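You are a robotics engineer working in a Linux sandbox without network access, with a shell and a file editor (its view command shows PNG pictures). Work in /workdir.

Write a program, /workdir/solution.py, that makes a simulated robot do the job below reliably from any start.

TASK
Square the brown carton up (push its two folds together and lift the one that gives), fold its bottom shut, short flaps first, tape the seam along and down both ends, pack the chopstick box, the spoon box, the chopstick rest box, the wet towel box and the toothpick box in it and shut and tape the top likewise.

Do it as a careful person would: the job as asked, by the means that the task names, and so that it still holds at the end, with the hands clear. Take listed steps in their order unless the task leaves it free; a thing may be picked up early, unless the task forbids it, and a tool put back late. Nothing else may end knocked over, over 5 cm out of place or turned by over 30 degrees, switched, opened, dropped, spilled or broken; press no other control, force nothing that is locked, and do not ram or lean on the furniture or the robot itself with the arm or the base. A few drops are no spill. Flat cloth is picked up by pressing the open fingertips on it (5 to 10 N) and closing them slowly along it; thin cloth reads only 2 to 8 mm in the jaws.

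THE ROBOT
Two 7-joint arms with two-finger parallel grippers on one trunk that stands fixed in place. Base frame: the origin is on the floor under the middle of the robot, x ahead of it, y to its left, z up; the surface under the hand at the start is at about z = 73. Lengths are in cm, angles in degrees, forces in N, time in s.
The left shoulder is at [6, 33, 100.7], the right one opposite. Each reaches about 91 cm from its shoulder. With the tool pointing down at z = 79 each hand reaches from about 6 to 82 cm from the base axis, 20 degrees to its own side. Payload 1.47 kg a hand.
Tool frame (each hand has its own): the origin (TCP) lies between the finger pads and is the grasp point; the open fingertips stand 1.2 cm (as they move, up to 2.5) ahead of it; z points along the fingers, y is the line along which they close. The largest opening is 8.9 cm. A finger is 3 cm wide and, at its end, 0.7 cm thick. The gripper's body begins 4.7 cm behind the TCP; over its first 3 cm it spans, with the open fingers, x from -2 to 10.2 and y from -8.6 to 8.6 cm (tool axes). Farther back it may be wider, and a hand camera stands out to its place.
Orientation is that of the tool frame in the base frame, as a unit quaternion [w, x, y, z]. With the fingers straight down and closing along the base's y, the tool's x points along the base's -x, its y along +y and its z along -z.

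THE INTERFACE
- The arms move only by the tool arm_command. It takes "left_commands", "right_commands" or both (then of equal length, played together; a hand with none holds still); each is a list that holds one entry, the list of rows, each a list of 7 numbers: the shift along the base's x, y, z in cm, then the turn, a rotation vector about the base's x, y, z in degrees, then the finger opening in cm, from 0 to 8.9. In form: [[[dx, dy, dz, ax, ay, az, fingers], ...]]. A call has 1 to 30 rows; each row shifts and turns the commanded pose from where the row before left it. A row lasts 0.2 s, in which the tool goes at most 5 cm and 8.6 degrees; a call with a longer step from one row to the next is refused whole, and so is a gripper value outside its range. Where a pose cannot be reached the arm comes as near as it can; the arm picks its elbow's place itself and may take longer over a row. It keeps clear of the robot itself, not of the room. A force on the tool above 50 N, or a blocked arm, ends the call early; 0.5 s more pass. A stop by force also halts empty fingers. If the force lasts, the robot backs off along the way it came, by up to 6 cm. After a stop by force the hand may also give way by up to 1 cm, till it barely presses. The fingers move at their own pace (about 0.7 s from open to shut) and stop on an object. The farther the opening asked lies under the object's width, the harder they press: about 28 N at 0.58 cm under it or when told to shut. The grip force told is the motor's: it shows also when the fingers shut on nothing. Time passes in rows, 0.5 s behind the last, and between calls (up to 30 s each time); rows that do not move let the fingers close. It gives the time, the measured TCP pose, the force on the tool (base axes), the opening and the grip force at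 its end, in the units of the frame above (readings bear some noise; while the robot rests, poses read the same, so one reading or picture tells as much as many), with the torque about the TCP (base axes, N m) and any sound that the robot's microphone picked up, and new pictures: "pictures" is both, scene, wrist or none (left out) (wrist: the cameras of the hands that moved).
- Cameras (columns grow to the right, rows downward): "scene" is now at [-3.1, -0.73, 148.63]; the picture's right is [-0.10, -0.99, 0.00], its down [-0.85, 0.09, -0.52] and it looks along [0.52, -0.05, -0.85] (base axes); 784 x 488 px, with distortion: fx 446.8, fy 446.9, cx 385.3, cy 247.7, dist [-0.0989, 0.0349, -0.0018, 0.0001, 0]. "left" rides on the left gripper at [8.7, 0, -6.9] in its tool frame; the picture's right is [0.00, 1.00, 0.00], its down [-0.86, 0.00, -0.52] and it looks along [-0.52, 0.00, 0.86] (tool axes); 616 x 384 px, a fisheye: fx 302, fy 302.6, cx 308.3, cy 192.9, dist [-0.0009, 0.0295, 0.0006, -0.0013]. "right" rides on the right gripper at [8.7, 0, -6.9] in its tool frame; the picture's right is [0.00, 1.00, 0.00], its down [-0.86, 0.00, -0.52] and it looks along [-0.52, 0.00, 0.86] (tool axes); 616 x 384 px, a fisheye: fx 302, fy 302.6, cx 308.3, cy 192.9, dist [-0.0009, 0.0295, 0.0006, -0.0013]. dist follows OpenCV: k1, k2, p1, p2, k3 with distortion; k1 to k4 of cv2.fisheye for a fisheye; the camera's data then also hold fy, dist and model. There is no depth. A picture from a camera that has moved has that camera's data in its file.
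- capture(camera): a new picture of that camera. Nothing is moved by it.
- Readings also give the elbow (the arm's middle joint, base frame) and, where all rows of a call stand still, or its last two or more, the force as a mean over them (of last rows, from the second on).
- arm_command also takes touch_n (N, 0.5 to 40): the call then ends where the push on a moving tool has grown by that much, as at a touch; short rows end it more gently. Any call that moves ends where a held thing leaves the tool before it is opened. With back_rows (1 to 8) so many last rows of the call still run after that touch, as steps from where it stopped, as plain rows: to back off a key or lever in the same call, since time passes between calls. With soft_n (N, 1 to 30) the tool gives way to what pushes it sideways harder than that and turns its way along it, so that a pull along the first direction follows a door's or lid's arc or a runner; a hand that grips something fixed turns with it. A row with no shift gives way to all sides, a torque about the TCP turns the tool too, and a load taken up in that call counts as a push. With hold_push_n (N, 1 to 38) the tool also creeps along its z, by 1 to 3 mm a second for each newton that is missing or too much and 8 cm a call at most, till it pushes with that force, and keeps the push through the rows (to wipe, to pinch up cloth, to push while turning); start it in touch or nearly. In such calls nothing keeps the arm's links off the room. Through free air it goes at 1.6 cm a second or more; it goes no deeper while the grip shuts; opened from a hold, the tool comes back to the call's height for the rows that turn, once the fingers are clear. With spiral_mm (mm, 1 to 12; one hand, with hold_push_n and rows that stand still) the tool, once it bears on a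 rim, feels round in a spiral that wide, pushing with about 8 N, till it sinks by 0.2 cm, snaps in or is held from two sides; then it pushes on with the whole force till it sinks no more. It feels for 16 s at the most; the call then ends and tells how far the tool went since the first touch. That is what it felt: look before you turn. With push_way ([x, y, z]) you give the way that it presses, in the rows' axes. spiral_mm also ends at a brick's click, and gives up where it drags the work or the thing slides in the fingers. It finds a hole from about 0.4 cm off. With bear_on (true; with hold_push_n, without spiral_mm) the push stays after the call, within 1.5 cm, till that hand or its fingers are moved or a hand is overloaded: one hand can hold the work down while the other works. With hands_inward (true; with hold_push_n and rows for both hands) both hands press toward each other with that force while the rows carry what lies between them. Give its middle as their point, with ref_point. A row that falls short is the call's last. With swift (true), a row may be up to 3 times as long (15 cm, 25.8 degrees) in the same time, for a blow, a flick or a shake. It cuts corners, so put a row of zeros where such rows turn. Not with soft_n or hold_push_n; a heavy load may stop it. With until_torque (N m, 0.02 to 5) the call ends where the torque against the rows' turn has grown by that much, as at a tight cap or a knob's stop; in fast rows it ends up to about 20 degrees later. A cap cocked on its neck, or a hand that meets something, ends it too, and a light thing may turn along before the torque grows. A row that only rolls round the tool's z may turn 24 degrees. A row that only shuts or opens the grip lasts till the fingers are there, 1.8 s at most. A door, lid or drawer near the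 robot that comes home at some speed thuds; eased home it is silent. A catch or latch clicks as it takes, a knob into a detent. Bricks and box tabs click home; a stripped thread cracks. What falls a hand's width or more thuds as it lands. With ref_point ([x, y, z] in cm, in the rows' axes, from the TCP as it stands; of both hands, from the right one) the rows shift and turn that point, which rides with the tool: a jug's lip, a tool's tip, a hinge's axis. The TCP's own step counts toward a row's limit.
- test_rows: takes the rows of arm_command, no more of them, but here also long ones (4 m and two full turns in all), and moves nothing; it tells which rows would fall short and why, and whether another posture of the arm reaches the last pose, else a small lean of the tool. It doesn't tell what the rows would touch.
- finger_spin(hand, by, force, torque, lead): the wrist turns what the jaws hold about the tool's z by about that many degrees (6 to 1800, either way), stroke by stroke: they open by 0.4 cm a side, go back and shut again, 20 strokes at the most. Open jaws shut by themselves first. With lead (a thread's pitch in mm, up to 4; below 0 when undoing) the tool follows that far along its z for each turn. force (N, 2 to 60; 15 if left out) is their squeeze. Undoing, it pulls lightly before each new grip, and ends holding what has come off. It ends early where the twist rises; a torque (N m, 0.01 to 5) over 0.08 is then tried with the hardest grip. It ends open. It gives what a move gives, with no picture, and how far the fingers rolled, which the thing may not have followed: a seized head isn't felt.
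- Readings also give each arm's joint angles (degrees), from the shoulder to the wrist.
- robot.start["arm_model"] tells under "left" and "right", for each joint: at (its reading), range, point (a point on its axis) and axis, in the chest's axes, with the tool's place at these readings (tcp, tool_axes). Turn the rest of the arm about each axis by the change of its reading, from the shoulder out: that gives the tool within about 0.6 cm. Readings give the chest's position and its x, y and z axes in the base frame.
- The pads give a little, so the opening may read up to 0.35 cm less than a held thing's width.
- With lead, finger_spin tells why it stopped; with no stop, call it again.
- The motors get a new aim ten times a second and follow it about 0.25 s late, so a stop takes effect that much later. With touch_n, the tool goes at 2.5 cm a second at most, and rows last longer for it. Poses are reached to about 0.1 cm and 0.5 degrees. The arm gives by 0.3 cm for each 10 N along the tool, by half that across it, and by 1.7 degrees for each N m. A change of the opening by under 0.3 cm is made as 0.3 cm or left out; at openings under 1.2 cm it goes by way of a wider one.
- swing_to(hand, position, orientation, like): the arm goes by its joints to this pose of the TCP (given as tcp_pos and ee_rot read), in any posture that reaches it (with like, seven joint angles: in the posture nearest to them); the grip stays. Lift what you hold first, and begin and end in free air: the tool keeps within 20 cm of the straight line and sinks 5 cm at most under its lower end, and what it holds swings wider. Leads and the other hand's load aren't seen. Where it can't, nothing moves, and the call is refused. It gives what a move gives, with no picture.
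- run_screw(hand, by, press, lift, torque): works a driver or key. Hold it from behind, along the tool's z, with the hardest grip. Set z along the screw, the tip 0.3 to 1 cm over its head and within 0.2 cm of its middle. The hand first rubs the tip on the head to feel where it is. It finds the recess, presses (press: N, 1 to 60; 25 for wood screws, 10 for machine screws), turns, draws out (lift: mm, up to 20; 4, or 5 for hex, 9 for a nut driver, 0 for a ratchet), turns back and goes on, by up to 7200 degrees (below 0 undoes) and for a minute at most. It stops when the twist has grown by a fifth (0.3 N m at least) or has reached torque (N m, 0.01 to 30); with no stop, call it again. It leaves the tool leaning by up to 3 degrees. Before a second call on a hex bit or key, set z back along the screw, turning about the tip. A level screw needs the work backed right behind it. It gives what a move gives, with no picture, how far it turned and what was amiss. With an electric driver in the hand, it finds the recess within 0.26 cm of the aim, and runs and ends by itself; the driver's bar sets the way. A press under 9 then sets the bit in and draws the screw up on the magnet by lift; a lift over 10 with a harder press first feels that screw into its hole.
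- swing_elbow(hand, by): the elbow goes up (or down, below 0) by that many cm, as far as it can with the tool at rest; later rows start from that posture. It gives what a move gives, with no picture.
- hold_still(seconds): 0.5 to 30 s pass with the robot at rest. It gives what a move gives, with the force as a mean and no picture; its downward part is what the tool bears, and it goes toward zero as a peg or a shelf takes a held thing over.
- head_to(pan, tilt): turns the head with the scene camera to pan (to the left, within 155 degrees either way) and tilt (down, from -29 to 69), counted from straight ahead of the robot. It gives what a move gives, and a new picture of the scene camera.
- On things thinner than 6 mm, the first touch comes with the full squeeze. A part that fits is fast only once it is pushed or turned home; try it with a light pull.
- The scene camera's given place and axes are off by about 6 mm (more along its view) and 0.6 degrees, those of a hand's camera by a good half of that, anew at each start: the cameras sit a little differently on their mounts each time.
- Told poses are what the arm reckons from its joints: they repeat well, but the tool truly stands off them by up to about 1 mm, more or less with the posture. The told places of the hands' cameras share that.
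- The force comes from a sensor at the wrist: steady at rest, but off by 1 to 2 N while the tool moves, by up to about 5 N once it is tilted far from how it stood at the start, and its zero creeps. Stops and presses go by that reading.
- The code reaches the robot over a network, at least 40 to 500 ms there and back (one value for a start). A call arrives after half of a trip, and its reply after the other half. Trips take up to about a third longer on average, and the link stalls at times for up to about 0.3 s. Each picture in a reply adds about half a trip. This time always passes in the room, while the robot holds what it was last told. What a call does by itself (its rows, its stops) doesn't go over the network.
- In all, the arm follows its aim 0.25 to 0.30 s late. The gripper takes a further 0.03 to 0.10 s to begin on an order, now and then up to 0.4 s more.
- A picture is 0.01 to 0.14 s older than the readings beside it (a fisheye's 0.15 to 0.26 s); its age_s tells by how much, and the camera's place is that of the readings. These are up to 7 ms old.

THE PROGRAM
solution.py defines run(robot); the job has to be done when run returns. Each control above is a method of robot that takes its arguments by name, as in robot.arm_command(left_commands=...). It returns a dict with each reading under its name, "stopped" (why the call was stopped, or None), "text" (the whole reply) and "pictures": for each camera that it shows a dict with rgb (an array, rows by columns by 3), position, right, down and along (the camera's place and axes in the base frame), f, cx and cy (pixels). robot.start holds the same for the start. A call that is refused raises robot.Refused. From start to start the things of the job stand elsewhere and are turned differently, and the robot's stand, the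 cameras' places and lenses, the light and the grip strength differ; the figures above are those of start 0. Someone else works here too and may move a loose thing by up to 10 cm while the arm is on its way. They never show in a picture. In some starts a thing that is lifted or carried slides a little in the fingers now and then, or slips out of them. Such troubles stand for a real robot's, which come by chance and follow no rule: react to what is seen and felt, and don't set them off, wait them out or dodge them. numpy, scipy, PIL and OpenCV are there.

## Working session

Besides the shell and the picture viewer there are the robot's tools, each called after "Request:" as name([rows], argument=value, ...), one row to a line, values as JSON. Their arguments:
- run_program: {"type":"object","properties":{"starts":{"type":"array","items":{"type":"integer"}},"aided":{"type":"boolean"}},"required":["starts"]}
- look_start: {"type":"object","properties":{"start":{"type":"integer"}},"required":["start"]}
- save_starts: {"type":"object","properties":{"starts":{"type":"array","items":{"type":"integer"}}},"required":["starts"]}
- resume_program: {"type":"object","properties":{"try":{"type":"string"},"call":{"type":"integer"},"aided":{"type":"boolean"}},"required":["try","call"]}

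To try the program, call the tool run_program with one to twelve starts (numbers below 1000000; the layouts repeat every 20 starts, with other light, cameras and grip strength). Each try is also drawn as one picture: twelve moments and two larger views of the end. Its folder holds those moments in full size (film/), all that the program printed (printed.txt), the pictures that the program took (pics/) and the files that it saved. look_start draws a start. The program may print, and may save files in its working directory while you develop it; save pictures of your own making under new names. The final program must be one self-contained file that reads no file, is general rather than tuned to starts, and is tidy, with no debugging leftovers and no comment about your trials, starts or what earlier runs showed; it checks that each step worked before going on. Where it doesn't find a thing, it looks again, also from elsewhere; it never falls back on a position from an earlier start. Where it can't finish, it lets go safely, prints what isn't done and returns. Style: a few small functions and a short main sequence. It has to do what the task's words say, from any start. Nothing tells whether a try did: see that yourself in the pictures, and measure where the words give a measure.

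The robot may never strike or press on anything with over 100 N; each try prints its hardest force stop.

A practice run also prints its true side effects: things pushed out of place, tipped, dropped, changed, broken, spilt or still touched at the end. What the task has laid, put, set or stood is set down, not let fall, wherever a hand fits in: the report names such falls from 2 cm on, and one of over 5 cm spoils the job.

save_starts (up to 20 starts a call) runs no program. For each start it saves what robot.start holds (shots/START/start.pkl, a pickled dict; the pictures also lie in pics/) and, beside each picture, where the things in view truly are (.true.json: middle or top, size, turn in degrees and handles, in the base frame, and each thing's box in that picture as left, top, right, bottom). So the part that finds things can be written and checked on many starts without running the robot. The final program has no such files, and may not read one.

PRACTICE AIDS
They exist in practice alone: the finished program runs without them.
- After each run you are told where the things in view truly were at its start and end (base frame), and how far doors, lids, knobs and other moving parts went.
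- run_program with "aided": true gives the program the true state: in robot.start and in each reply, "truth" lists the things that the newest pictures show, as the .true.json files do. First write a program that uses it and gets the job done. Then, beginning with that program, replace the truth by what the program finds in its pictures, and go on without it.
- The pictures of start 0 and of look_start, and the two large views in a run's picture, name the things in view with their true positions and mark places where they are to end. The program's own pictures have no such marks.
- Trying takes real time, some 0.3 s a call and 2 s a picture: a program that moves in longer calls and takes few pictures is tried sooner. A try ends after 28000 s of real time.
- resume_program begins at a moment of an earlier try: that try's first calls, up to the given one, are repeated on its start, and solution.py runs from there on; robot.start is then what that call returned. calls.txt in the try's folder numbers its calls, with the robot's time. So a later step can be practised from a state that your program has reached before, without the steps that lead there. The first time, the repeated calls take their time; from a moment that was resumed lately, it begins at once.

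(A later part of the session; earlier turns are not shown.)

```bash
cd /workdir; cat dev/see.py dev/find.py
```

```text
Thing = namedtuple('Thing', 'name colour parts')
Pose = namedtuple('Pose', 'place yaw thing', defaults=[None])
# Middle and half range of the hue, and the least saturation.
COLOURS = {'teal': (181, 24, .2), 'brown': (36, 19, .19), 'red': (0, 16, .3), 'orange': (14, 29, .5), 'amber': (33, 14, .44),
           'yellow': (52, 14, .4), 'green': (122, 36, .15), 'blue': (226, 20, .35)}


def block(x, y, z, foot=(0, 0, 0)):
    return np.array([(a * x / 2, b * y / 2, c) for a in (-1, 1) for b in (-1, 1) for c in (0, z)]) + foot


def ring(radius, angles, *heights):
    """Points round the axis of the tape gun's reel."""
    return np.array([(7.6 + radius * cos(a), 2.6 + radius * sin(a), z) for a in angles for z in heights])


def carton(across, height, along=24.2):
    return Thing('carton', 'brown', [block(across, along, height)])


MAT = Thing('board', 'teal', [block(35, 92, 0)])
FLAT, TUBE, STANDING = carton(27.2, .9, 41), carton(27.2, 17.6), carton(17.6, 27.2)
HALF_SHUT, LYING, SHUT = carton(17.6, 18.7), carton(18.7, 17.6), carton(17.6, 10.3)
GUN = Thing('tape gun', 'orange', [block(12.8, 2.2, 3.2, (-4.8, 0, 1.4)), ring(5.3, range(0, 360, 15), .5, 5.5)])
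BOXES = [Thing('chopstick box', 'red', [block(22.5, 4.2, 3)]), Thing('spoon box', 'blue', [block(14, 5, 3.6)]),
         Thing('chopstick rest box', 'green', [block(11, 4.5, 3)]), Thing('wet towel box', 'white', [block(12.5, 5, 3.6)]),
         Thing('toothpick box', 'yellow', [block(7.5, 4.2, 3.2)])]
# How the gun can lie: its roll, pitch and height, and the colours that some of its points then show from above.
TREAD = [('amber', np.r_[ring(5.3, range(230, 330, 20), -1.6, 1.6), [(19, -3, 0), (17, -2, 0), (15, 0, 0)]])]
ATTITUDES = {'on its back': (0, 0, 3, [('red', ring(2, range(0, 360, 45), 2.5)), ('amber', ring(4.5, range(0, 360, 20), 2.5))]),
             'upside down': (180, 0, 3, [('grey', [(x, y - x / 8, -2.8) for x in (2, 5, 8, 11) for y in (.3, 3)]),
                                         ('amber', ring(4.5, range(30, 160, 12), -2.5))]),
             'on reel and handle': (-90, 17, 5.4, TREAD), 'on reel and nose': (-90, -47, 13, TREAD)}


def size(thing):
    return np.ptp(thing.parts[0], axis=0)


def corners(pose):
    return pose.place + np.concatenate(pose.thing.parts) @ rot(Z, pose.yaw).T


def pixels(picture, points):
    """Where points of the base frame show in a picture; -1 where they do not."""
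    q = (points - picture['position']) @ np.transpose([picture['right'], picture['down'], picture['along']])
    k, ahead = picture.get('dist', np.zeros(5)), q[..., 2:] > .3 * np.linalg.norm(q, axis=-1, keepdims=True)
    spot = q[..., :2] / np.where(ahead, q[..., 2:], 1)
    r = np.linalg.norm(spot, axis=-1, keepdims=True) + 1e-9
    if picture.get('model') == 'fisheye':
        spot *= np.arctan(r) / r * np.polyval([*k[::-1], 1], np.arctan(r) ** 2)
    else:
        spot = spot * np.polyval([k[4], k[1], k[0], 1], r * r) + 2 * spot * (spot @ [[k[3]], [k[2]]]) + r * r * [k[3], k[2]]
    spot = spot * [picture['f'], picture.get('fy', picture['f'])] + [picture['cx'], picture['cy']]
    return np.where(ahead, spot, -1).astype(np.float32)


def blur(image, width):
    return cv2.GaussianBlur(np.float32(image), (0, 0), width)


def tint(picture, colour):
    """How much each pixel looks like a colour, from 0 to 1; plain is neither red nor amber, and grey not teal either."""
    if colour in ('plain', 'grey'):
        return np.clip(1 - tint(picture, 'red') - tint(picture, 'amber') - (colour == 'grey') * tint(picture, 'teal'), 0, 1)
    hue, saturation, value = cv2.split(cv2.cvtColor(blur(picture['rgb'], .7), cv2.COLOR_RGB2HSV))
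    if colour == 'white':
        teal = tint(picture, 'teal') * value
        board = (blur(teal * value, 20) + 255) / (blur(teal, 20) + 1)
        return np.clip((value / board - 1.15) / .35, 0, 1) * np.clip((.38 - saturation) / .1, 0, 1)
    middle, spread, least = COLOURS[colour]
    margins = (spread - abs((hue - middle + 180) % 360 - 180)) / 8, (saturation - least) / .12, (value - 18) / 12
    return np.clip(np.add(margins, .5), 0, 1).prod(0)


def balanced(picture):
    """A picture's pixels without the colour cast that the board shows."""
    board = picture['rgb'][tint(picture, 'teal') > .7]
    cast = np.median(board, 0) / [.58, 1, 1.02] if len(board) > 3000 else np.ones(3)
    return np.float32(picture['rgb'] * (cast[1] / cast))


def plan_view(picture, colour, middle, cell, half):
    """The picture laid out on the level plane through a point: the colour's tint, a shade that is 1 for the colour,
    0 for the board and a half for all else, and which cells are in view."""
    own = tint(picture, colour)
    layers = np.dstack([own, own if colour == 'teal' else (own + 1 - tint(picture, 'teal')) / 2, np.ones_like(own)])
    columns, rows = [np.arange(-n, n + 1) * cell for n in np.broadcast_to(half, 2)]
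    spots = pixels(picture, middle + rows[:, None, None] * Y + columns[:, None] * X)
    own, shade, seen = cv2.split(cv2.remap(np.float32(layers), spots, None, cv2.INTER_LINEAR))
    return own, shade, cv2.erode(seen, np.ones((5, 5)))


def silhouette(picture, pose, middle, cell, half):
    """The cells of a plan view that a thing covers."""
    mask, eye = np.zeros((2 * half + 1,) * 2, np.uint8), picture['position'] - middle
    for part in pose.thing.parts:
        rays = pose.place + part @ rot(Z, pose.yaw).T - picture['position']
        outline = cv2.convexHull(np.float32((eye - rays * eye[2] / rays[:, 2:])[:, :2] / cell + half))
        cv2.fillConvexPoly(mask, np.int32(outline * 16), 1, cv2.LINE_8, 4)
    return np.float32(mask)


def bounds(pose):
    """The point above a thing's place at the height of its top, and a radius that holds its silhouette."""
    points = np.concatenate(pose.thing.parts)
    return pose.place + Z * points[:, 2].max(), 1.3 * np.linalg.norm(points, axis=1).max()


def match(picture, guess, span=(14, 14), turns=range(-30, 31, 5), cell=.5):
    """The pose within a span and some turns of a guess at which a thing's silhouette stands out best, and its score."""
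    middle, radius = bounds(guess)
    half, steps, scores = round(radius / cell) + 9, np.int32(np.divide(span, cell)), []
    own, shade, seen = plan_view(picture, guess.thing.colour, middle, cell, half + steps)
    for turn in turns:
        mask = silhouette(picture, guess._replace(yaw=guess.yaw + turn), middle, cell, half)
        edge = mask - blur(mask, 3)
        fill = cv2.matchTemplate(own, mask, cv2.TM_CCORR) / mask.sum()
        scores.append(cv2.matchTemplate((shade - .5) * seen, edge, cv2.TM_CCORR) / (edge * mask).sum() * np.clip(.3 + fill, 0, 1))
    best, row, column = np.unravel_index(np.argmax(scores), np.shape(scores))
    return Pose(guess.place + vec(*([column, row] - steps), 0) * cell, guess.yaw + turns[best], guess.thing), np.max(scores)


def fit(picture, pose, cell=.1):
    """Fit a thing's outline, which may swell or shrink, to the edges near it; return the pose and a quality from 0 to 1."""
    for window in (16, 10):
        middle, radius = bounds(pose)
        half, offsets = round(radius / cell) + 20, np.arange(-window, window + 1)
        own, shade, seen = plan_view(picture, pose.thing.colour, middle, cell, half)
        mask = silhouette(picture, pose, middle, cell, half)
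        rim = np.concatenate(cv2.findContours(np.uint8(mask), cv2.RETR_EXTERNAL, cv2.CHAIN_APPROX_NONE)[0])[::3, 0]
        normals = -np.dstack(np.gradient(blur(mask, 4))[::-1])[rim[:, 1], rim[:, 0]]
        normals /= np.linalg.norm(normals, axis=1, keepdims=True) + 1e-9
        rays, arms = np.float32(rim[:, None] + offsets[:, None] * normals[:, None]), (rim - half) * cell
        profiles = cv2.remap(blur(shade, 1.5), rays, None, cv2.INTER_LINEAR)
        drops = (profiles[:, :-4] - profiles[:, 4:]) * cv2.remap(seen, rays, None, cv2.INTER_NEAREST)[:, 4:]
        misses, strength = offsets[2:-2][drops.argmax(1)] * cell, np.clip(drops.max(1) / .3, 0, 1) ** 2
        slopes = np.c_[normals, np.radians(arms[:, 0] * normals[:, 1] - arms[:, 1] * normals[:, 0]), (normals @ rot(Z, pose.yaw)[:2, :2]) ** 2]
        weights = strength
        for tolerance in (1, .7, .5, .3, .2, .2):
            change = np.linalg.solve(slopes.T * weights @ slopes + np.diag([.3, .3, .01, 20, 20]), slopes.T * weights @ misses)
            weights = strength / (1 + ((misses - slopes @ change) / tolerance) ** 4)
        pose = Pose(pose.place + vec(*change[:2], 0), pose.yaw + change[2], pose.thing)
    return pose, weights.mean() * min(1, .3 + np.average(own, weights=mask))


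def locate(picture, guess):
    """The best fit of a thing's outline, searched for just short of a guess, just beyond it and widely round it."""
    starts = [match(picture, guess._replace(place=guess.place + X * off), span)[0] for off, span in ((-2, (2, 3)), (2, (2, 3)), (0, (14, 14)))]
    return max((fit(picture, start) for start in starts), key=lambda fitted: fitted[1])


def showing(picture, colour, pose):
    """The square centimetres of a thing's silhouette in which a colour shows, as a mask."""
    middle, radius = bounds(pose)
    return silhouette(picture, pose, middle, 1, round(radius)) * (plan_view(picture, colour, middle, 1, round(radius))[0] > .7)


def gun_axes(yaw, pitch, roll):
    return rot(Z, yaw) @ rot(Y, -pitch) @ rot(X, roll)


def gun_marks(attitude):
    """Groups of points on and beside the gun in some attitude, each with the colour that it shows."""
    roll, pitch, height, marks = ATTITUDES[attitude]
    marks = [(colour, points @ gun_axes(0, pitch, roll).T + Z * height) for colour, points in [('red', np.outer(range(-10, -1), X)), *marks]]
    handle = marks[0][1]
    return marks + [('plain', np.r_[handle[::2] + 3.3 * Y, handle[::2] - 3.3 * Y, handle[:2] - 4 * X])]


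def spot_gun(pictures, middle, span):
    """Score, attitude and pose of the gun that fit some pictures best, on the level within a span of a point."""
    @lru_cache(None)
    def layer(colour, height):
        views = [plan_view(picture, colour, middle + Z * height, .5, np.add(span, 20) * 2) for picture in pictures]
        return sum(own * seen for own, _, seen in views) / (sum(seen for *_, seen in views) + .1)

    def fill(colour, points):
        return np.mean([layer(colour, z // 2)[40 + y:y - 40, 40 + x:x - 40] for x, y, z in np.int32(np.round(points * 2))], 0)

    def trial(attitude, yaw):
        fills = [.1 + fill(colour, points @ rot(Z, yaw).T) for colour, points in gun_marks(attitude)]
        scores = blur(np.prod(fills, 0) * fills[0], 1)
        row, column = np.unravel_index(scores.argmax(), scores.shape)
        return scores.max(), attitude, Pose(middle + vec(column / 2 - span[0], row / 2 - span[1], 0), yaw, GUN)

    return max((trial(attitude, yaw) for attitude in ATTITUDES for yaw in range(-172, 188, 4)), key=lambda found: found[0])


def viewpoints(hand, pose, camera=X):
    """Waypoints within reach from which a hand's camera looks down on a thing, the steepest view first."""
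    points, views = corners(pose), []
    top = (points.max(0) + points.min(0)) * [.5, .5, 0] + Z * points[:, 2].max()
    for slant in (0, -19, 19, 35):
        axes = frame(camera * sin(23 - slant) - Z * cos(23 - slant), camera)
        tcp = top + 32 * (camera * sin(slant) + Z * cos(slant)) - axes @ vec(8.7, 0, -6.9)
        if 26 < np.linalg.norm(tcp - 24.5 * axes[:, 2] - SHOULDER[hand]) < 66:
            views.append((tcp, axes, 8.9))
    require(views, f'the {pose.thing.name} is out of reach')
    return views


def overview(body, hand, pose, number):
    """A picture from one of the viewpoints high above a pose; the hand ends retired."""
    views = viewpoints(hand, pose._replace(place=pose.place + Z * 10))
    view = views[number % len(views)]
    body.prepare(hand, [view])
    body.go(hand, view)
    picture = body.look(hand)
    body.retire(hand)
    return picture


def find(body, guess, sure=.25, hands=('right',), **search):
    """Search for a thing with the head camera and, unless it shows clearly there, with the hands' cameras too."""
    pictures, poses = [], []
    for camera in ('scene', *hands):
        side = Pose(vec(guess.place[0], 28 * SIDE.get(camera, 0), BOARD), 0, guess.thing)
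        pictures.append(overview(body, camera, side, body.failures) if camera in HANDS else body.look(camera))
        poses.append(match(pictures[-1], guess, **search)[0])
        scores = [sum(match(picture, pose, (4, 4), (-6, 0, 6))[1] for picture in pictures) for pose in poses]
        dbg(body, 'find', poses[-1], scores)
        if max(scores) > sure + .1 * body.failures:
            break
    require(max(scores) > .2, f'the {guess.thing.name} is not to be seen')
    return poses[np.argmax(scores)]


def find_gun(body, board, pose):
    """The gun's attitude and pose. Unless it plainly lies on its back on the right, look twice more, also on the carton's top."""
    table, top = (board.place + X * 10, (32, 58)), (on_rim(pose)(0, 0, 0), (16, 20))
    pictures, lane = [body.look('scene')], Pose(board.place + vec(8, -28, 0), 0, GUN)
    score, attitude, gun = spot_gun(pictures, *table)
    dbg(body, 'spot', score, attitude, gun, pictures, board)
    if score < .6 or attitude != 'on its back' or gun.place[1] > board.place[1] - 20:
        for number in range(2):
            pictures.append(overview(body, 'right', gun if score > .5 else lane, number + body.failures))
            pictures[0] = body.look('scene')
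            score, attitude, gun = max((spot_gun(pictures, *level) for level in (table, top)), key=lambda found: found[0])
            dbg(body, 'spot', score, attitude, gun, pictures, board)
    require(score > .3, 'the tape gun is not to be seen')
    return attitude, gun


def survey(body, hand, pose, camera=X):
    """Measure a thing's pose with a hand's camera, changing the view until the outline fits well."""
    for number, least in enumerate((.5, .45, .4, .35, .3)):
        views = viewpoints(hand, pose, camera)
        body.go(hand, views[(number + body.failures // 2) % len(views)])
        found, quality = locate(body.look(hand), pose)
        dbg(body, 'survey', found, quality)
        if quality > least:
            if np.linalg.norm(found.place - pose.place) < 6:
                return found
            pose = found
    raise Trouble(f'the {pose.thing.name} is not where it was seen')


def moved(body, pose):
    """Whether the board has come to show where the head camera last saw a thing."""
    before = showing(body.seen['scene'], pose.thing.colour, pose)
    bare = np.sum(before * showing(body.look('scene'), 'teal', pose))
    dbg(body, 'bare', pose.thing.name, bare)
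    return bare > 3


def approach(body, hand, pose, above, camera=X):
    """Survey a thing and lead the hand to waypoints above it, once more if it has been moved meanwhile."""
    for _ in range(2):
        pose = survey(body, hand, pose, camera)
        body.go(hand, *above(pose))
        if not moved(body, pose):
            break
    return pose


def measure(body, guess):
    """Find the carton and survey it with the right hand, which ends retired."""
    pose = find(body, guess)
    body.prepare('right', viewpoints('right', pose)[:1])
    pose = survey(body, 'right', pose)
    body.retire('right')
    return pose


def calibrate(body, gun):
    """Learn how far the right camera sits off its told place by surveying the gun from two sides; return the gun's pose."""
    body.prepare('right', [viewpoints('right', gun, camera)[0] for camera in (Y, X, -Y)])
    gun = survey(body, 'right', gun, Y)
    body.go('right', viewpoints('right', gun)[0])
    error = (gun.place - survey(body, 'right', gun, -Y).place) / 2
    if np.linalg.norm(error) < 1:
        body.mount['right'] = error @ body.pose('right')[1]
    dbg(body, 'mount', body.mount['right'] * 10)
    body.go('right', viewpoints('right', gun)[0])
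    return gun._replace(place=gun.place - error)
```

```bash
cd /workdir; cat dev/square.py dev/flip.py dev/fold.py dev/gun.py
```

```text
def square(body, board):
    """Open the flat carton into a tube that lies on a long wall."""
    flat = measure(body, board._replace(thing=FLAT))
    across, along = rot(Z, flat.yaw)[:, :2].T

    def finger(hand, point, lean=0):
        return tips(point + Z * .7 * sin(lean), frame(-Z * cos(lean) - SIDE[hand] * along * sin(lean), across), 0)

    def lift(angle, loaded=1):
        load, lean = loaded * np.interp(angle, [12, 22, 40], [give, .7 * give, .25]), np.interp(angle, [15, 35], [0, 20])
        depth = np.interp(angle, [15, 45], [0, 1])
        point = right + along * (17 * (1 - cos(angle)) + load + (depth + 1) * sin(lean)) + Z * (17 * sin(angle) - .6 - depth)
        return finger('left', left - along * load), finger('right', point, lean)

    def carry(angle, press=0):
        load, slide = np.interp(angle, [15, 40, 80, 90], [.5, .7, .3, 0]), np.interp(angle, [45, 70], [0, 6])
        fold = left - along * (24.7 + .8 * sin(angle) + 17 * cos(angle) + slide - load) + Z * (17 * sin(angle) - .8 - press)
        fold += along * (.62 if angle < 70 else 1.3 * cos(angle) / sin(angle))
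        return (finger('left', left - along * slide, np.interp(angle, [50, 80], [0, 25])),
                tips(fold, frame(along * sin(20) - Z * cos(20), across), 5, y=2.5))

    def both(pairs, **options):
        body.move(dict(zip(HANDS, zip(*pairs))), turn=4, **options)
        dbg(body, 'both')

    def beside(hand, out, up, lean=0):
        return finger(hand, flat.place - across * 2.8 + along * SIDE[hand] * (20.8 + out) + Z * up, lean)

    for h in HANDS:
        body.prepare(h, [beside(h, -3, 10), beside(h, 2, 0), beside(h, -13, 12, 20)])
    body.move({h: [beside(h, -3, 10), beside(h, -3, 5)] for h in HANDS})
    require(not moved(body, flat), 'the carton has been moved')
    require(not body.move({h: [beside(h, -3, 2.2)] for h in HANDS}, touch_n=6), 'something lies on the carton')
    body.move({h: [beside(h, 2.8, 2.2), beside(h, 1.6, 1.8)] for h in HANDS}, step=1)
    for h in HANDS:
        for _ in range(3):
            if body.pose(h)[0][2] - reach(0) > BOARD + .5:
                body.go(h, beside(h, 1.6, -.8), step=.3, touch_n=6)
                dbg(body, 'board', h)
        require(abs(body.pose(h)[0][2] - reach(0) - BOARD) < .5, 'no room beside the fold')
        body.nudge(h, Z * .2)
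    require(body.nudge('right', along * 3.5, step=.25, touch_n=5), 'no carton between the fingers')
    left, right = [body.pose(h)[0] - Z * reach(0) for h in HANDS]
    dbg(body, 'gap', (left - right) @ along)
    require(abs((left - right) @ along - 43) < .8, 'the fingers are not on the folds')
    give = 0
    for _ in range(4):
        squeeze = (body.force('left') - body.force('right')) @ along / 2
        if squeeze < 27:
            give += (30 - squeeze) / 22
            both([lift(2)], step=.4)
    both([lift(a) for a in (*np.arange(2.7, 9, .7), 10, 12, 14, 17, 20, 24)], step=.9)
    both([lift(a) for a in range(28, 65, 4)], step=.9)
    dbg(body, 'angles')
    both([lift(a, 0) for a in range(55, 10, -10)], step=2)
    fork = shifted(carry(15)[1], -along * 2)
    body.go('right', shifted(body.aim['right'], Z * 8 - along * .5), shifted(fork, Z * 8), fork, step=3)
    both([carry(a) for a in range(15, 85, 5)], step=1)
    body.go('right', carry(82, .8)[1], step=.3)
    press = .8 + body.press('right', -Z, 10, most=1)
    body.go('left', shifted(body.aim['left'], along * 6 + Z * 14), shifted(body.aim['left'], along * 18 + Z * 22), step=3)
    body.go('right', *[carry(a, press - np.interp(a, [90, 120], [0, .3]))[1] for a in (*range(85, 135, 5), 133, 135, 137, 138)], step=1)
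    dbg(body, 'held')
    body.wait(12)
    body.go('right', *[carry(a)[1] for a in (130, 120, 110, 100, 94, 89)], step=1.5)
    body.go('right', shifted(body.aim['right'], Z * 1.5 - along), shifted(body.aim['right'], Z * 6 - along * 3), step=1.5)
    body.retire(*HANDS)
    dbg(body, 'angles')


def flip(body, guess, goal):
    """Press the end walls between both hands and roll the carton a quarter turn away from the robot."""
    start = measure(body, guess)
    depth, _, height = size(start.thing) / 2

    def grip(hand, share, out=0, up=0):
        heading = rot(Z, start.yaw + share * (goal.yaw - start.yaw))
        roll, along = heading @ rot(Y, 90 * share), heading[:, 1] * SIDE[hand]
        middle = start.place + share * (goal.place - start.place) + Z * (height * cos(90 * share) + depth * sin(90 * share) + up)
        slant = roll @ rot(Y, -45) @ -Z
        return tips(middle + along * (12.4 + out) - roll[:, 0] * 1.2, frame(slant * sin(30) - along * cos(30), -slant), 3, x=1.5)

    def arc(hand, out):
        return [grip(hand, share, out, 1.5) for share in np.linspace(0, 1, 7)]

    for h in HANDS:
        body.prepare(h, [grip(h, 0, 10, 18), grip(h, 0, 3), *arc(h, 0)[::2], grip(h, 1, 8, 14)])
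    body.move({h: [grip(h, 0, 10, 18), grip(h, 0, 9, 11)] for h in HANDS})
    require(not moved(body, start), 'the carton has been moved')
    require(not body.move({h: [grip(h, 0, 6, 2), grip(h, 0, 3)] for h in HANDS}, touch_n=12), 'something is in the way of the hands')
    out, rest = -.4, body.force('left') - body.force('right')
    for _ in range(6):
        body.move({h: [grip(h, 0, out)] for h in HANDS}, step=.5)
        squeeze = (body.force('left') - body.force('right') - rest) @ rot(Z, start.yaw)[:, 1] / 2
        dbg(body, 'squeeze', out, squeeze)
        if squeeze > 11:
            break
        out -= (14 - squeeze) / 24
    require(squeeze > 11, 'no carton between the hands')
    body.move({h: arc(h, out) for h in HANDS}, step=2, turn=6, holding=True)
    body.move({h: [grip(h, 1, out, -1.5)] for h in HANDS}, step=.25, touch_n=3)
    dbg(body, 'down', body.pose('left')[0][2] - grip('left', 1)[0][2])
    body.move({h: [shifted(body.aim[h], rot(Z, goal.yaw)[:, 1] * SIDE[h] * 3)] for h in HANDS}, step=.7)
    body.move({h: [grip(h, 1, 5, 4), grip(h, 1, 10, 16)] for h in HANDS})
    body.retire(*HANDS)


def on_rim(pose):
    """Function that gives the point so far along, across and above the middle of the rim that the flaps fold over."""
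    return lambda along, across, up: pose.place + rot(Z, pose.yaw) @ vec(across, along, size(pose.thing)[2] + up)


def leaning(hand, pose, angle, camera):
    return frame(rot(Z, pose.yaw) @ (-Z * cos(angle) - SIDE[hand] * Y * sin(angle)), rot(Z, pose.yaw) @ camera)


def fold(body, guess, shape):
    """Fold the short flaps in and crease the long ones over them, so that the carton takes that shape once they are pressed."""
    pose = measure(body, guess)
    rim = on_rim(pose._replace(thing=shape))

    def short(hand, angle, off=0, up=0, lean=15):
        off += .2 + 1.5 * abs(cos(angle + lean))
        spot = rim(SIDE[hand] * (12.2 - 5 * sin(angle) + off * cos(angle)), -3.5, 5 * cos(angle) - .4 + up + off * sin(angle))
        return tips(spot, leaning(hand, pose, lean, SIDE[hand] * Y), 0)

    def both_short(along, up):
        return tips(rim(along, 3.6, up), leaning('left', pose, np.interp(up, [6, 13], [0, 22]), X), 8.9)

    def edge(side, along, angle, up=0):
        spot = rim(along, side * (8.9 - 8.5 * sin(angle)), 8.5 * cos(angle) + .2 * sin(angle) + .4 + up)
        return tips(spot, leaning('right', pose, 38, X), 0)

    def crease(side, along):
        body.go('right', edge(side, along, 0, 4), edge(side, along, 0, .8))
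        require(body.go('right', edge(side, along, 0, -1.2), step=.3, touch_n=3), 'no flap under the finger')
        require(body.press('right', -Z, 16, most=2.3) < 2.2, 'the finger has slid off the flap')
        level = body.aim['right'][0][2] - edge(side, along, 0)[0][2]
        body.go('right', *[edge(side, along, a, level) for a in (5, 10, 16, 22, 28, 35, 42, 50, 58)], step=.6)
        if side < 0:
            body.go('left', both_short(0, 6), both_short(0, 12), both_short(15, 15))
        body.go('right', *[edge(side, along, a) for a in (68, 78, 89)], step=1)
        body.go('right', *[edge(side, along, a, .5) for a in (70, 55, 40)], edge(side, along, 30, 5), step=2)
        dbg(body, 'angles')

    body.prepare('left', [short('left', 0, 4, 12), short('left', 0), short('left', 104), both_short(4, 12), both_short(0, 0)])
    body.prepare('right', [short('right', 0, 4, 12), short('right', 0), short('right', 104), edge(-1, -9.4, 0), edge(1, 0, 0)])
    body.move({h: [short(h, 0, 4, 12), short(h, 0, 2.5, 6)] for h in HANDS})
    require(not moved(body, pose), 'the carton has been moved')
    body.move({h: [short(h, 0, 2)] for h in HANDS})
    body.move({h: [short(h, a) for a in range(0, 105, 13)] for h in HANDS}, step=1)
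    dbg(body, 'angles')
    body.go('right', short('right', 102, lean=35))
    body.go('left', short('left', 60, 1), short('left', 60, 1, 12), both_short(4, 13), both_short(2.5, 7))
    body.go('left', both_short(2.5, 0), both_short(0, 0), both_short(0, -1), step=1)
    body.go('right', short('right', 90, 2, lean=35), shifted(short('right', 90, 12, lean=35), rim(-8, 0, 0) - rim(0, 0, 0)), edge(-1, -12, 0, 6))
    dbg(body, 'angles')
    crease(-1, -9.4)
    crease(1, 0)
    body.retire(*HANDS)


def gun_grip(gun, opening, up=0, ahead=.8):
    heading = rot(Z, gun.yaw)[:, 0]
    return gun.place + heading * ahead + Z * (3 + up), frame(-Z, heading), opening


def tipped(gun, pitch):
    """Waypoint that holds the gun's handle raised while its nose rests on the board."""
    place, axes, _ = gun_grip(gun, 0, 18.4 * sin(pitch) + 3.1 * (cos(pitch) - 1))
    return place, axes @ rot(Y, -pitch), 0


def wielding(gun, pose):
    """Way that tips the gun up on its nose and turns it round, right of the carton, toward the side from which it works."""
    turn = [(Pose(pose.place + vec(2, -27, 0) - 6 * rot(Z, yaw)[:, 0], yaw), np.interp(yaw, [90, 160], [30, 66]))
            for yaw in np.linspace(gun.yaw, 160, 19)]
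    stand, pitch = turn[0]
    tip = [(Pose(gun.place + (stand.place - gun.place) * share ** 2, gun.yaw), pitch * share) for share in np.arange(1, 12) / 12]
    return [tipped(*stage) for stage in tip + turn]


def roller_in_hand(body):
    """Where the roller lies in the tool's frame, judged by the dark ring on the reel right before the hand's camera."""
    picture, (tcp, axes) = body.look('right'), body.pose('right')
    shade = np.log(blur(picture['rgb'][..., 0], 1.5) + 8)
    dark = np.minimum(cv2.morphologyEx(shade, cv2.MORPH_BLACKHAT, np.ones((21, 21))), .5)
    points = np.array([(3.5 * cos(a), 3.5 * sin(a), 0) for a in range(70, 291, 5)] + [(11.4, 6, 2.5)])
    seat, rng = vec(7.3, -2.6, -2.5, 0), np.random.default_rng(0)
    for width in (9, 6, 4, 3, 2, 1.5, 1):
        seats = seat + rng.uniform(-width, width, (4000, 4)) * [.17, .08, .15, 2]
        spots = seats[:, None, :3] + points @ Rotation.from_rotvec(-seats[:, 3:] * Y, degrees=True).as_matrix()
        best = cv2.remap(blur(dark, width), pixels(picture, tcp + spots[:, :-1] @ axes.T), None, cv2.INTER_LINEAR).mean(1).argmax()
        seat = seats[best]
    return spots[best, -1]


def take_gun(body, gun, pose, work):
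    """Slide the jaws up the handle as far as the reel and wield the gun; tell where its roller seemed to lie when gripped."""
    heading, opening = rot(Z, gun.yaw)[:, 0], (6, 4)[body.failures % 2]
    body.prepare('right', [viewpoints('right', gun, heading)[0], gun_grip(gun, 6), *wielding(gun, pose)[5::6], *work], swivel=60)
    gun = approach(body, 'right', gun, lambda gun: [gun_grip(gun, opening, up, -1.5) for up in (14, 11)], heading)
    require(not body.go('right', gun_grip(gun, opening, .6, -1.5), step=.6, touch_n=5), 'something is in the way of the handle')
    body.grip('right', 2.8)
    body.go('right', *[gun_grip(gun, 2.8, .6, a) for a in (1.6, 1.6, .8)], gun_grip(gun, 2.8), step=.6)
    require(1.7 < body.grip('right', 0) < 2.7, 'the handle is not in the jaws')
    dbg(body, 'grip', body.state['right_finger_force'])
    seat = roller_in_hand(body)
    dbg(body, 'gun')
    body.go('right', *wielding(gun, pose), step=1.5, holding=True)
    dbg(body, 'gun')
    body.nudge('right', Z * 4, step=2, holding=True)
    return seat


def put_gun(body, home, pose):
    """Turn the gun back and lay it down where it was at first."""
    way = [shifted(waypoint, Z * .7) for waypoint in wielding(home, pose)[::-1]]
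    require(not body.go('right', shifted(way[0], Z * 4), holding=True, touch_n=15), 'something is in the way of the tape gun')
    body.go('right', *way[:-6], step=1.5, holding=True)
    body.go('right', *way[-6:], gun_grip(home, 0, .7), gun_grip(home, 0, -1), step=.4, touch_n=7)
    dbg(body, 'gun down', body.aim['right'][0][2] - gun_grip(home, 0)[0][2])
    body.grip('right', 6)
    body.retire('right')


def shift_gun(body, stages, descent):
    """Take the gun by its handle as it lies, lead it through stages (its place and axes) and lower it through more till it rests."""
    lying = stages[0][1]
    heading, pitch = lying[:, 0], np.degrees(np.arcsin(max(lying[2, 0], 0)))

    def way(camera, lean):
        axes = rot(np.cross(heading, Z), pitch + camera * lean) @ frame(-Z, heading * camera)
        held = [(place - 4 * turn[:, 0], turn @ lying.T @ axes, 0) for place, turn in stages + descent]
        return [(held[0][0] - axes[:, 2] * back, axes, (7.5, 7.5, 5)[body.failures % 3]) for back in (13, 0)] + held[1:]

    grips = [(camera, lean) for camera in (1, -1) for lean in (0, 20, 38)]
    way = way(*min(grips, key=lambda grip: body.plan('right', way(*grip))[0] - 8 * grip[0] + grip[1] / 2))
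    body.prepare('right', way)
    body.go('right', way[0])
    body.go('right', way[1], step=.6, touch_n=5)
    require(1.7 < body.grip('right', 0) < 3.9, 'the handle is not in the jaws')
    dbg(body, 'gun')
    body.go('right', *way[2:-len(descent)], step=1.5, turn=5, holding=True)
    dbg(body, 'gun')
    body.go('right', *way[-len(descent):], step=.4, touch_n=8)
    dbg(body, 'shifted', body.aim['right'][0][2] - way[-1][0][2])
    body.grip('right', 5.5)
    body.nudge('right', body.aim['right'][1][:, 2] * -7, step=1)
    body.retire('right')


def homeward(gun, attitude, home, pose):
    """Stages that carry the gun clear of the carton, and stages that lower it at home, on an arc round its sagging nose."""
    roll, pitch, height, _ = ATTITUDES[attitude]
    yaw = home.yaw if abs(gun.yaw) < 110 else 30 * np.sign(gun.yaw)
    level = max(gun.place[2], BOARD + size(pose.thing)[2] * (gun.place[1] > pose.place[1] - 13))
    start, clear = [vec(*place[:2], level + 22) for place in (gun.place, pose.place - 32 * Y)]
    arc = [home.place + rot(Z, yaw) @ vec(22.5 * (1 - cos(sag)), 0, 22.5 * sin(sag) + height - 1) for sag in (58, 42, 28, 14, 0)]
    stages = [(place, gun_axes(gun.yaw, pitch, roll)) for place in (.85 * start + .15 * clear, clear)]
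    stages += [(place, gun_axes(yaw, pitch, roll)) for place in (clear, *arc)]
    return stages[:4], stages[4:]


def righting(attitude, home):
    """Stages that roll the gun a quarter turn nearer to lying on its back, and the stage that sets it down."""
    roll, pitch, height, _ = ATTITUDES[attitude]
    if roll == 180:
        stages = [(home.place + Z * up, gun_axes(0, -47, turn)) for up, turn in ((17.5, 180), (17.5, 275), (12, 275))]
    else:
        stages = [(home.place + Z * (height * cos(tip) + up), rot(Z, pitch) @ rot(X, tip) @ gun_axes(0, pitch, roll))
                  for up, tip in ((1, 0), (3.5, 45), (1, 45))]
    return stages[:2], stages[2:]


def tidy_gun(body, board, home, pose):
    """See to it that the gun lies on its back in its own place, bringing it there first and then rolling it; return its pose."""
    for _ in range(8):
        attitude, gun = find_gun(body, board, pose)
        roll, pitch, height, _ = ATTITUDES[attitude]
        astray = np.linalg.norm(gun.place - home.place) + abs(gun.yaw - home.yaw) / 8
        if roll == 0 and astray < 6:
            return gun
        stages, descent = homeward(gun, attitude, home, pose) if roll == 0 or astray > 12 else righting(attitude, home)
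        shift_gun(body, [(gun.place + Z * height, gun_axes(gun.yaw, pitch, roll)), *stages], descent)
    raise Trouble('the tape gun does not stay in its place')
```

```bash
cd /workdir; cat dev/dbg.py dev/dry4.py dev/dry.py; cat dev/tri.sh dev/lg.sh
```

```text
import pickle
np.set_printoptions(precision=1, suppress=True, linewidth=200)
LOG, SEEN = [], {}
def truths(b): return {t['name']: t for t in b.state.get('truth') or []}
def label(th): return [k for k, v in {**{f'BOXES[{i}]': x for i, x in enumerate(BOXES)}, **globals()}.items() if v is th][0]
def true_pose(b, th):
    T = truths(b); n = {'board': 'teal prep board', 'carton': 'brown carton', 'tape gun': 'red tape gun'}.get(th.name, th.name)
    if n not in T: return None
    t = T[n]; c = vec(*t['centre'][:2], BOARD); y = t['yaw']
    if th.name == 'tape gun': return Pose(c + rot(Z, y) @ vec(-4.1, -1.7 * cos(t['tilt']), 0), y, th)
    if th.name not in ('board', 'carton'): return Pose(c, y, th)
    y = y % 180 - 90; R = rot(Z, y)
    if th is MAT or th is TUBE: return Pose(c, y, th)
    if th is FLAT: return Pose(c + R @ vec(0, -8.8, 0), y, th)
    if th is LYING: return Pose(c + R @ vec(-4.15, 0, 0), y, th)
    return Pose(c + R @ vec(8.7 if t['centre'][2] > 84 else -8.7, 0, 0), y, th)
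def AID(b, pose, tol=2):
    t = true_pose(b, pose.thing)
    if t is None or pose.thing is GUN: return pose
    d = (t.yaw - pose.yaw + 90) % 180 - 90
    if np.linalg.norm(t.place - pose.place) > tol or abs(d) > 5 * tol: print('   AIDED'); return Pose(t.place, pose.yaw + d, pose.thing)
    return pose
def dbg(b, tag, *a):
    l = b.state; head = '%5.0f %s' % (l['t'], tag)
    for n, t in truths(b).items():
        if n.endswith(('box', 'gun', 'carton')):
            if n in SEEN and np.linalg.norm(np.subtract(SEEN[n], t['centre'])) > 1.5 and n != 'brown carton' and t['centre'][2] < 81: print('      moved', n, SEEN[n], t['centre'], t['yaw'], t['tilt'])
            SEEN[n] = t['centre']
    if a and isinstance(a[0], Pose):
        p, q = a; th = p.thing; t = true_pose(b, th); cam = LASTCAM[0]
        print(head, label(th), p.place[:2], round(p.yaw, 1), 'q', ' '.join('%.2f' % x for x in np.ravel(q)), 'err', None if t is None else np.r_[(p.place - t.place)[:2], (p.yaw - t.yaw + 90) % 180 - 90])
        LOG.append(dict(tag=tag, t=l['t'], thing=label(th), pose=tuple(p)[:2], true=t and tuple(t)[:2], picture={**b.seen[cam], 'rgb': LASTCAM[1]}, truth=truths(b), q=q))
        pickle.dump(LOG[-1], open('look%03d.pkl' % len(LOG), 'wb')); LOG[-1] = None
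    elif tag == 'angles':
        if 'truth' not in b.robot.start: return
        b.call(b.robot.capture, camera='scene'); T = truths(b); g = lambda n: T.get('brown carton ' + n, {}).get('now', '-'); c = T.get('brown carton', {})
        print(head, 'W', g('left wall'), g('right wall'), g('back wall'), 'B', *[g(k + ' bottom flap') for k in ('left', 'right', 'front', 'back')], 'T', *[g(k + ' top flap') for k in ('left', 'right', 'front', 'back')], *[c.get(k) for k in ('centre', 'yaw', 'tilt')])
    elif tag == 'gun':
        if 'truth' not in b.robot.start: return
        b.call(b.robot.capture, camera='right'); t = truths(b).get('red tape gun'); p, R = b.pose('right')
        print(head, t and (vec(*t['centre']) - p) @ R, t and t['tilt'], 'T', l['right_torque'], 'F', l['right_contact_force'])
    elif tag == 'box':
        if 'truth' not in b.robot.start: return
        b.call(b.robot.capture, camera=a[1]); t = truths(b).get(a[0]); c = truths(b).get('brown carton inside', {})
        print(head, a[0], t and (t['centre'], t['yaw'], t['tilt']), 'tcp', b.pose(a[1])[0], 'carton', c.get('centre', c.get('top')), c.get('yaw'))
    elif tag == 'spot':
        t = truths(b).get('red tape gun'); print(head, round(float(a[0]), 2), a[1], a[2].place, a[2].yaw, 'truth', t and (t['centre'], t['yaw'], t['tilt']))
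        LOG.append(None); pickle.dump(dict(pictures=a[3], board=tuple(a[4])[:2], found=(a[0], a[1], tuple(a[2])[:2]), truth=t), open('spot%03d.pkl' % len(LOG), 'wb'))
    elif tag == 'press': print(head, a[0], a[1], np.round(a[2:], 1))
    elif tag in ('swing', 'STOP', 'SHORT', 'REFUSED', 'bare', 'area'):
        print(head, *a)
    else:
        print(head, *[round(x, 2) if isinstance(x, float) else x for x in a], *[f"{h[0]}{b.pose(h)[0].round(1)}F{np.round(l[h + '_contact_force']).astype(int)}w{l[h + '_width']:.1f}" for h in HANDS if b.pose(h)[0][2] < 116])
LASTCAM, _look = [None, None], Body.look
def _noting(b, camera):
    picture = _look(b, camera); LASTCAM[:] = camera, b.state['pictures'][camera]['rgb']; return picture
Body.look = _noting
def quiet(f):
    def g(robot):
        try: f(robot)
        except BaseException:
            import traceback; print(traceback.format_exc()[-900:])
        print(' ' * 2500)
    return g
import sys; args=sys.argv[1:]; sys.argv=['x']
exec(open('/workdir/dev/dry.py').read().replace("if __name__=='__main__':","if 0:").replace("print('  !'","0 and print('  !'"))
def dbg(b,tag,*a):
    if tag=='swing': SW[a[0]]=a[2]
SW={}; GAP=[]
def spine(arm,q):
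    t,T,P,A=arm.forward(q); pts=np.r_[P[0],[t[0]-T[0][:,2]*4.7]]
    return np.concatenate([np.linspace(a,b,8) for a,b in zip(pts[1:],pts[2:])])
def gap(r):
    L,R=[spine(r.arms[h],r.q[h]) for h in HANDS]; d=np.linalg.norm(L[:,None]-R,axis=2); i,j=np.unravel_index(d.argmin(),d.shape)
    return d.min(),i/8+2,j/8+2
_ac=Fake.arm_command
def ac(s,**k):
    n=len(k.get('left_commands',k.get('right_commands'))[0])
    for i in range(n):
        r=_ac(s,**{h+'_commands':[k[h+'_commands'][0][i:i+1]] for h in HANDS if h+'_commands' in k})
        GAP.append((*gap(s),s.cmd['left'][0].round(),s.cmd['right'][0].round(),s.q['left'][0].round(),s.q['right'][0].round()))
    return r
Fake.arm_command=ac
def case(n,x,y,shape,rq=None):
    r=setup(n); body=Body(r); body.retire(*HANDS); home=WORLD['tape gun']; pose=Pose(vec(x,y,BOARD),1.1*y,shape)
    pin(body,pose); GAP.clear()
    if rq is not None:
        _p=body.plan; body.plan=lambda h,p,s=180: (0,body.arms[h].inverse(body.hover(h,p[0]),np.array([rq],float),30)[0][0]) if h=='right' else _p(h,p,s)
    try: lay_strip(body,pose,home,home,[])
    except Trouble as t: print(t)
    g=min(GAP,key=lambda g:g[0]); print(n,x,y,size(shape)[2],'gap %.1f L%.1f R%.1f'%g[:3],*g[3:5],'J1,J3',g[5][[0,2]],g[6][[0,2]],'start',SW['right'][[0,2]])
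if args: exec(args[0])
import sys,pickle,os,time; sys.path.insert(0,'/workdir/dev')
from truth import truth_of
os.system('OUT=/tmp/sol_%d.py sh /workdir/dev/mk.sh'%os.getpid())
exec(open('/tmp/sol_%d.py'%os.getpid()).read())
VERB=os.environ.get('V')
class Fake:
    class Refused(Exception): pass
    def __init__(s,n):
        s.start=pickle.load(open(f'/workdir/shots/{n}/start.pkl','rb')); s.arms={h:Arm(s.start,h) for h in HANDS}
        s.q={h:np.array([s.start[h+'_joint angles']],float) for h in HANDS}; s.cmd={h:[x[0] for x in s.arms[h].forward(s.q[h])[:2]] for h in HANDS}; s.w={h:8.9 for h in HANDS}
    def reply(s):
        r={'stopped':None,'heard':'rip','t':0}
        for h in HANDS:
            p,R=s.cmd[h]; r[h+'_tcp_pos']=p; r[h+'_ee_rot']=np.roll(Rotation.from_matrix(R).as_quat(),1); r[h+'_joint angles']=s.q[h][0]; r[h+'_width']=max(s.w[h],2.2); r[h+'_contact_force']=vec(0,15*SIDE[h],0)
        return r
    def arm_command(s,**k):
        for h in HANDS:
            worst=None
            for row in k.get(h+'_commands',[[]])[0]:
                p,R=s.cmd[h]; s.cmd[h]=[p+row[:3],Rotation.from_rotvec(row[3:6],degrees=True).as_matrix()@R]; s.w[h]=row[6]
                q0=s.q[h]; q,ok=s.arms[h].inverse(s.cmd[h],q0,4)
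                if not ok[0]: q,ok=s.arms[h].inverse(s.cmd[h],q,12)
                s.q[h]=q; t,T,P,_=s.arms[h].forward(q); e=np.linalg.norm(t[0]-s.cmd[h][0]); d=np.abs(q-q0).max(); a=s.arms[h]
                margin=np.minimum(q[0]-a.range[:,0],a.range[:,1]-q[0]).min()
                bad=(not ok[0])*100+e+(d>30)*d+(margin<4)*1+(P[0,3,2]<95)*1
                if VERB and VERB in STEP[0]: print('     ',h[0],s.cmd[h][0],q[0].round(),round(d))
                if bad>.9 and (worst is None or bad>worst[0]): worst=(bad,s.cmd[h][0],q[0].round(),round(e,1),round(d),round(margin),P[0,3,2].round())
            if worst:
                f=sys._getframe(); names=[]
                while f and f.f_code.co_name!='attempt': names.append(f'{f.f_code.co_name}:{f.f_lineno}'); f=f.f_back
                print('  !',STEP[0],h,[n for n in names[1:] if not n.startswith(('move','go:'))][:2],*worst[1:])
        return s.reply()
    def swing_to(s,hand,like,**k):
        s.q[hand]=np.array([like]); s.cmd[hand]=[x[0] for x in s.arms[hand].forward(s.q[hand])[:2]]; return s.reply()
    def hold_still(s,seconds): return s.reply()
STEP=['start']; WORLD={}
def dbg(b,tag,*a):
    if tag=='swing' and a[1]>30: print('  cost',STEP[0],*a)
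def AID(b,p,t=0): return p
def require(c,t):
    if not c and 'reach' in t: raise OutOfReach(t)
def spot_gun(pictures,middle,span): return .9,WORLD.get('att','on its back'),WORLD['tape gun']
def match(pic,around,*a,**k):
    th=around.thing
    if th.name=='carton': return around._replace(thing=th),.9
    p=WORLD[th.name]
    if 'box' in th.name: p=p._replace(yaw=around.yaw+(p.yaw-around.yaw+90)%180-90)
    return p,.9
def fit(pic,pose): return pose,.9
def roller_in_hand(b): return np.zeros(3)
Body.holds=lambda s,h: h=='right' and sys._getframe(1).f_code.co_name=='lay_strip'
def moved(*a): return False
_taped=taped
def taped(*a):
    with np.errstate(all='ignore'): _taped(*a)
    return True
def showing(*a): return np.zeros(1)
def look(self,c):
    self.seen[c]=self.robot.start['pictures'][c]; return self.seen[c]
Body.look=look
def press(self,hand,way,force,stiffness=25,most=2,rest=0): self.nudge(hand,way*most/4); return most/4
Body.press=press
_att=attempt
def attempt(body,step,*args):
    STEP[0]=step.__name__+' '+(label(args[0]) if args and isinstance(args[0],Thing) else label(args[0].thing) if args else '')
    if os.environ.get('ONLY') and step.__name__ not in os.environ['ONLY'].split(',')+['look_round']: return
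    try: return step(body,*args)
    except Trouble as t: print('  TROUBLE',STEP[0],t); body.retire(*HANDS)
def setup(n):
    r=Fake(n); b=Body(r); b.state['truth']=[dict(t,name=k) for k,t in truth_of(n).items()]
    WORLD['board']=true_pose(b,MAT); WORLD['tape gun']=true_pose(b,GUN) or Pose(WORLD['board'].place+vec(-4.3,-31.2,0),0,GUN)
    for x in BOXES: WORLD[x.name]=true_pose(b,x)
    return r
if __name__=='__main__':
  for n in map(int,sys.argv[1:]):
    t=time.time(); print('layout',n); r=setup(n); run(r); print('   %.0f s'%(time.time()-t))
grep -E '^[a-z_]+: |SHORT|Stopped|packed and taped|Error|REFUSED' /workdir/runs/$1_start*/printed.txt | grep -v -E ':(left|right)_' | sed -E 's/.*_start([0-9]+).printed.txt:/\1 /' | cut -c1-${2:-130} | uniq -c
# lg.sh run pattern-to-drop
for f in /workdir/runs/$1*/printed.txt; do echo "== $f"; grep -v -E "^ *$|${2:-zzzz}" $f | cut -c1-${3:-170}; done
```

```bash
cd /workdir; sh dev/lg.sh 045_start80 'both|squeeze|swing|board |press|find |survey|bare|roll|spot' 170 | grep -A60 'area chopstick box' | head -70; grep -h 'set down' runs/04[0-5]_start*/printed.txt | awk '{print $4}' | sort -n | uniq -c | tr '\n' ' '
```

```text
  542 area chopstick box [np.float32(3.0)]
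  553 straddle 1.8 0 r[ 47.3 -44.5  82.9]F[-1  0  0]w6.0
  558 grip r[ 47.3 -44.4  76.9]F[-1  0  0]w4.2
  578 set down -0.04 r[51.5 -0.  77.6]F[ 0  0 -2]w4.2
  588 pushed r[51.3  0.2 81. ]F[-1  0  0]w0.0
  605 area spoon box [np.float32(0.0)]
  618 straddle 1.8 0 l[32.  33.9 83.8]F[0 0 0]w6.8
  624 grip l[32.1 33.8 78. ]F[1 0 3]w5.0
  644 set down -0.0 l[50.5  4.3 78.7]F[ 0  0 -2]w5.0
  653 pushed l[51.5  4.3 81. ]F[0 0 0]w0.0
  667 area chopstick rest box [np.float32(0.0)]
  700 straddle 1.8 0 l[40.  33.4 83.2]F[0 0 0]w6.2
  704 grip l[40.1 33.4 77.3]F[2 0 3]w4.5
  722 set down -0.11 l[51.4 -4.9 78. ]F[0 0 0]w4.5
  740 area wet towel box [np.float32(0.0)]
  759 straddle 1.8 0 l[48.1 36.9 83.9]F[0 0 0]w6.8
  764 grip l[48.1 36.9 77.9]F[-1  0  0]w4.9
  780 set down -0.01 l[51.4 -4.5 81.6]F[0 0 0]w4.9
  796 area toothpick box [np.float32(0.0)]
  811 straddle 1.8 0 l[61.1 30.7 83.6]F[0 0 0]w6.0
  816 grip l[61.1 30.7 77.6]F[0 0 0]w4.2
  821 STOP stopped in row 16 (left hand): the held thing left the tool; the commanded pose is now the
pack: stopped in row 16 (left hand): the held thing left the tool; the commanded pose is now the measured one
  836 area toothpick box [np.float32(0.0), np.float32(0.0)]
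  853 straddle 1.8 0 l[52.2 19.1 83.3]F[ 0  2 -1]w5.9
  857 straddle 1 0 l[52.  18.8 83.4]F[ 0  2 -2]w5.1
  862 straddle 0.8 0.4 l[51.9 18.4 83.5]F[0 0 0]w5.0
  868 straddle 0.8 -0.4 l[52.2 19.1 81.2]F[0 0 0]w5.0
  871 grip l[52.3 19.2 77.6]F[0 0 0]w3.2
  886 set down 5.73 l[51.7  4.9 84.1]F[-1  0  0]w3.2
 1024 grip 25.4 l[50.7  5.8 85.8]F[-1 -1 19]w8.4 r[ 41.4 -29.8  76.8]F[ 0 -1  1]w2.2
 1042 slide [0.  0.  0.1] l[50.8  5.8 85.8]F[-1  0 18]w8.4 r[ 52.6 -28.9  93.1]F[-3  0 -8]w2.2
 1068 STOP stopped in row 3 (left hand): the held thing left the tool; the commanded pose is now the 
 1102 corner riprip l[51.2 -4.8 86.6]F[-3  3 16]w0.0 r[49.  25.4 95. ]F[-2  6 -8]w2.2
 1141 gun down 0.22 r[ 41.  -30.1  77. ]F[-1  0 -3]w2.2
 1164 inspect SHUT [51.2 -1.7] 3.1 q 0.40 0.40 0.41 0.41 0.44 0.47 0.71 0.70 err None
 1165 inspect SHUT [51.2 -1.7] 3.1 q 0.40 0.40 0.41 0.42 0.45 0.48 0.81 0.76 err None
The carton is packed and taped.
      1 -0.22       1 -0.2       1 -0.19       1 -0.18       1 -0.17       3 -0.16       1 -0.15       2 -0.14       1 -0.13       2 -0.12       6 -0.11       5 -0.1       6 -0.09       8 -0.08       4 -0.07       3 -0.06       3 -0.05      11 -0.04       8 -0.03       2 -0.02       4 -0.01       8 -0.0       1 0.0       3 0.01       4 0.02       6 0.03       3 0.04       3 0.05       4 0.06       3 0.07       3 0.08       1 0.09       1 0.1       1 0.11       3 0.13       3 0.14       1 0.16       2 0.18       1 0.19       1 0.22       1 0.3       1 0.37       1 0.39       3 0.41       1 0.43       1 0.44       1 0.46       1 0.47       1 0.51       1 0.52       1 0.53       1 0.54       1 0.55       1 0.57       1 0.58       1 0.59       1 0.63       1 0.64       1 0.7       1 0.91       1 1.27       1 1.43       1 1.45       1 5.73       1 10.89       1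 11.07       1 11.12       1 11.13       1 11.15       1 11.18       1 11.19       1 11.23       1 11.27       1 11.3       1 11.34       1 11.35       3 11.38       1 11.4 
```

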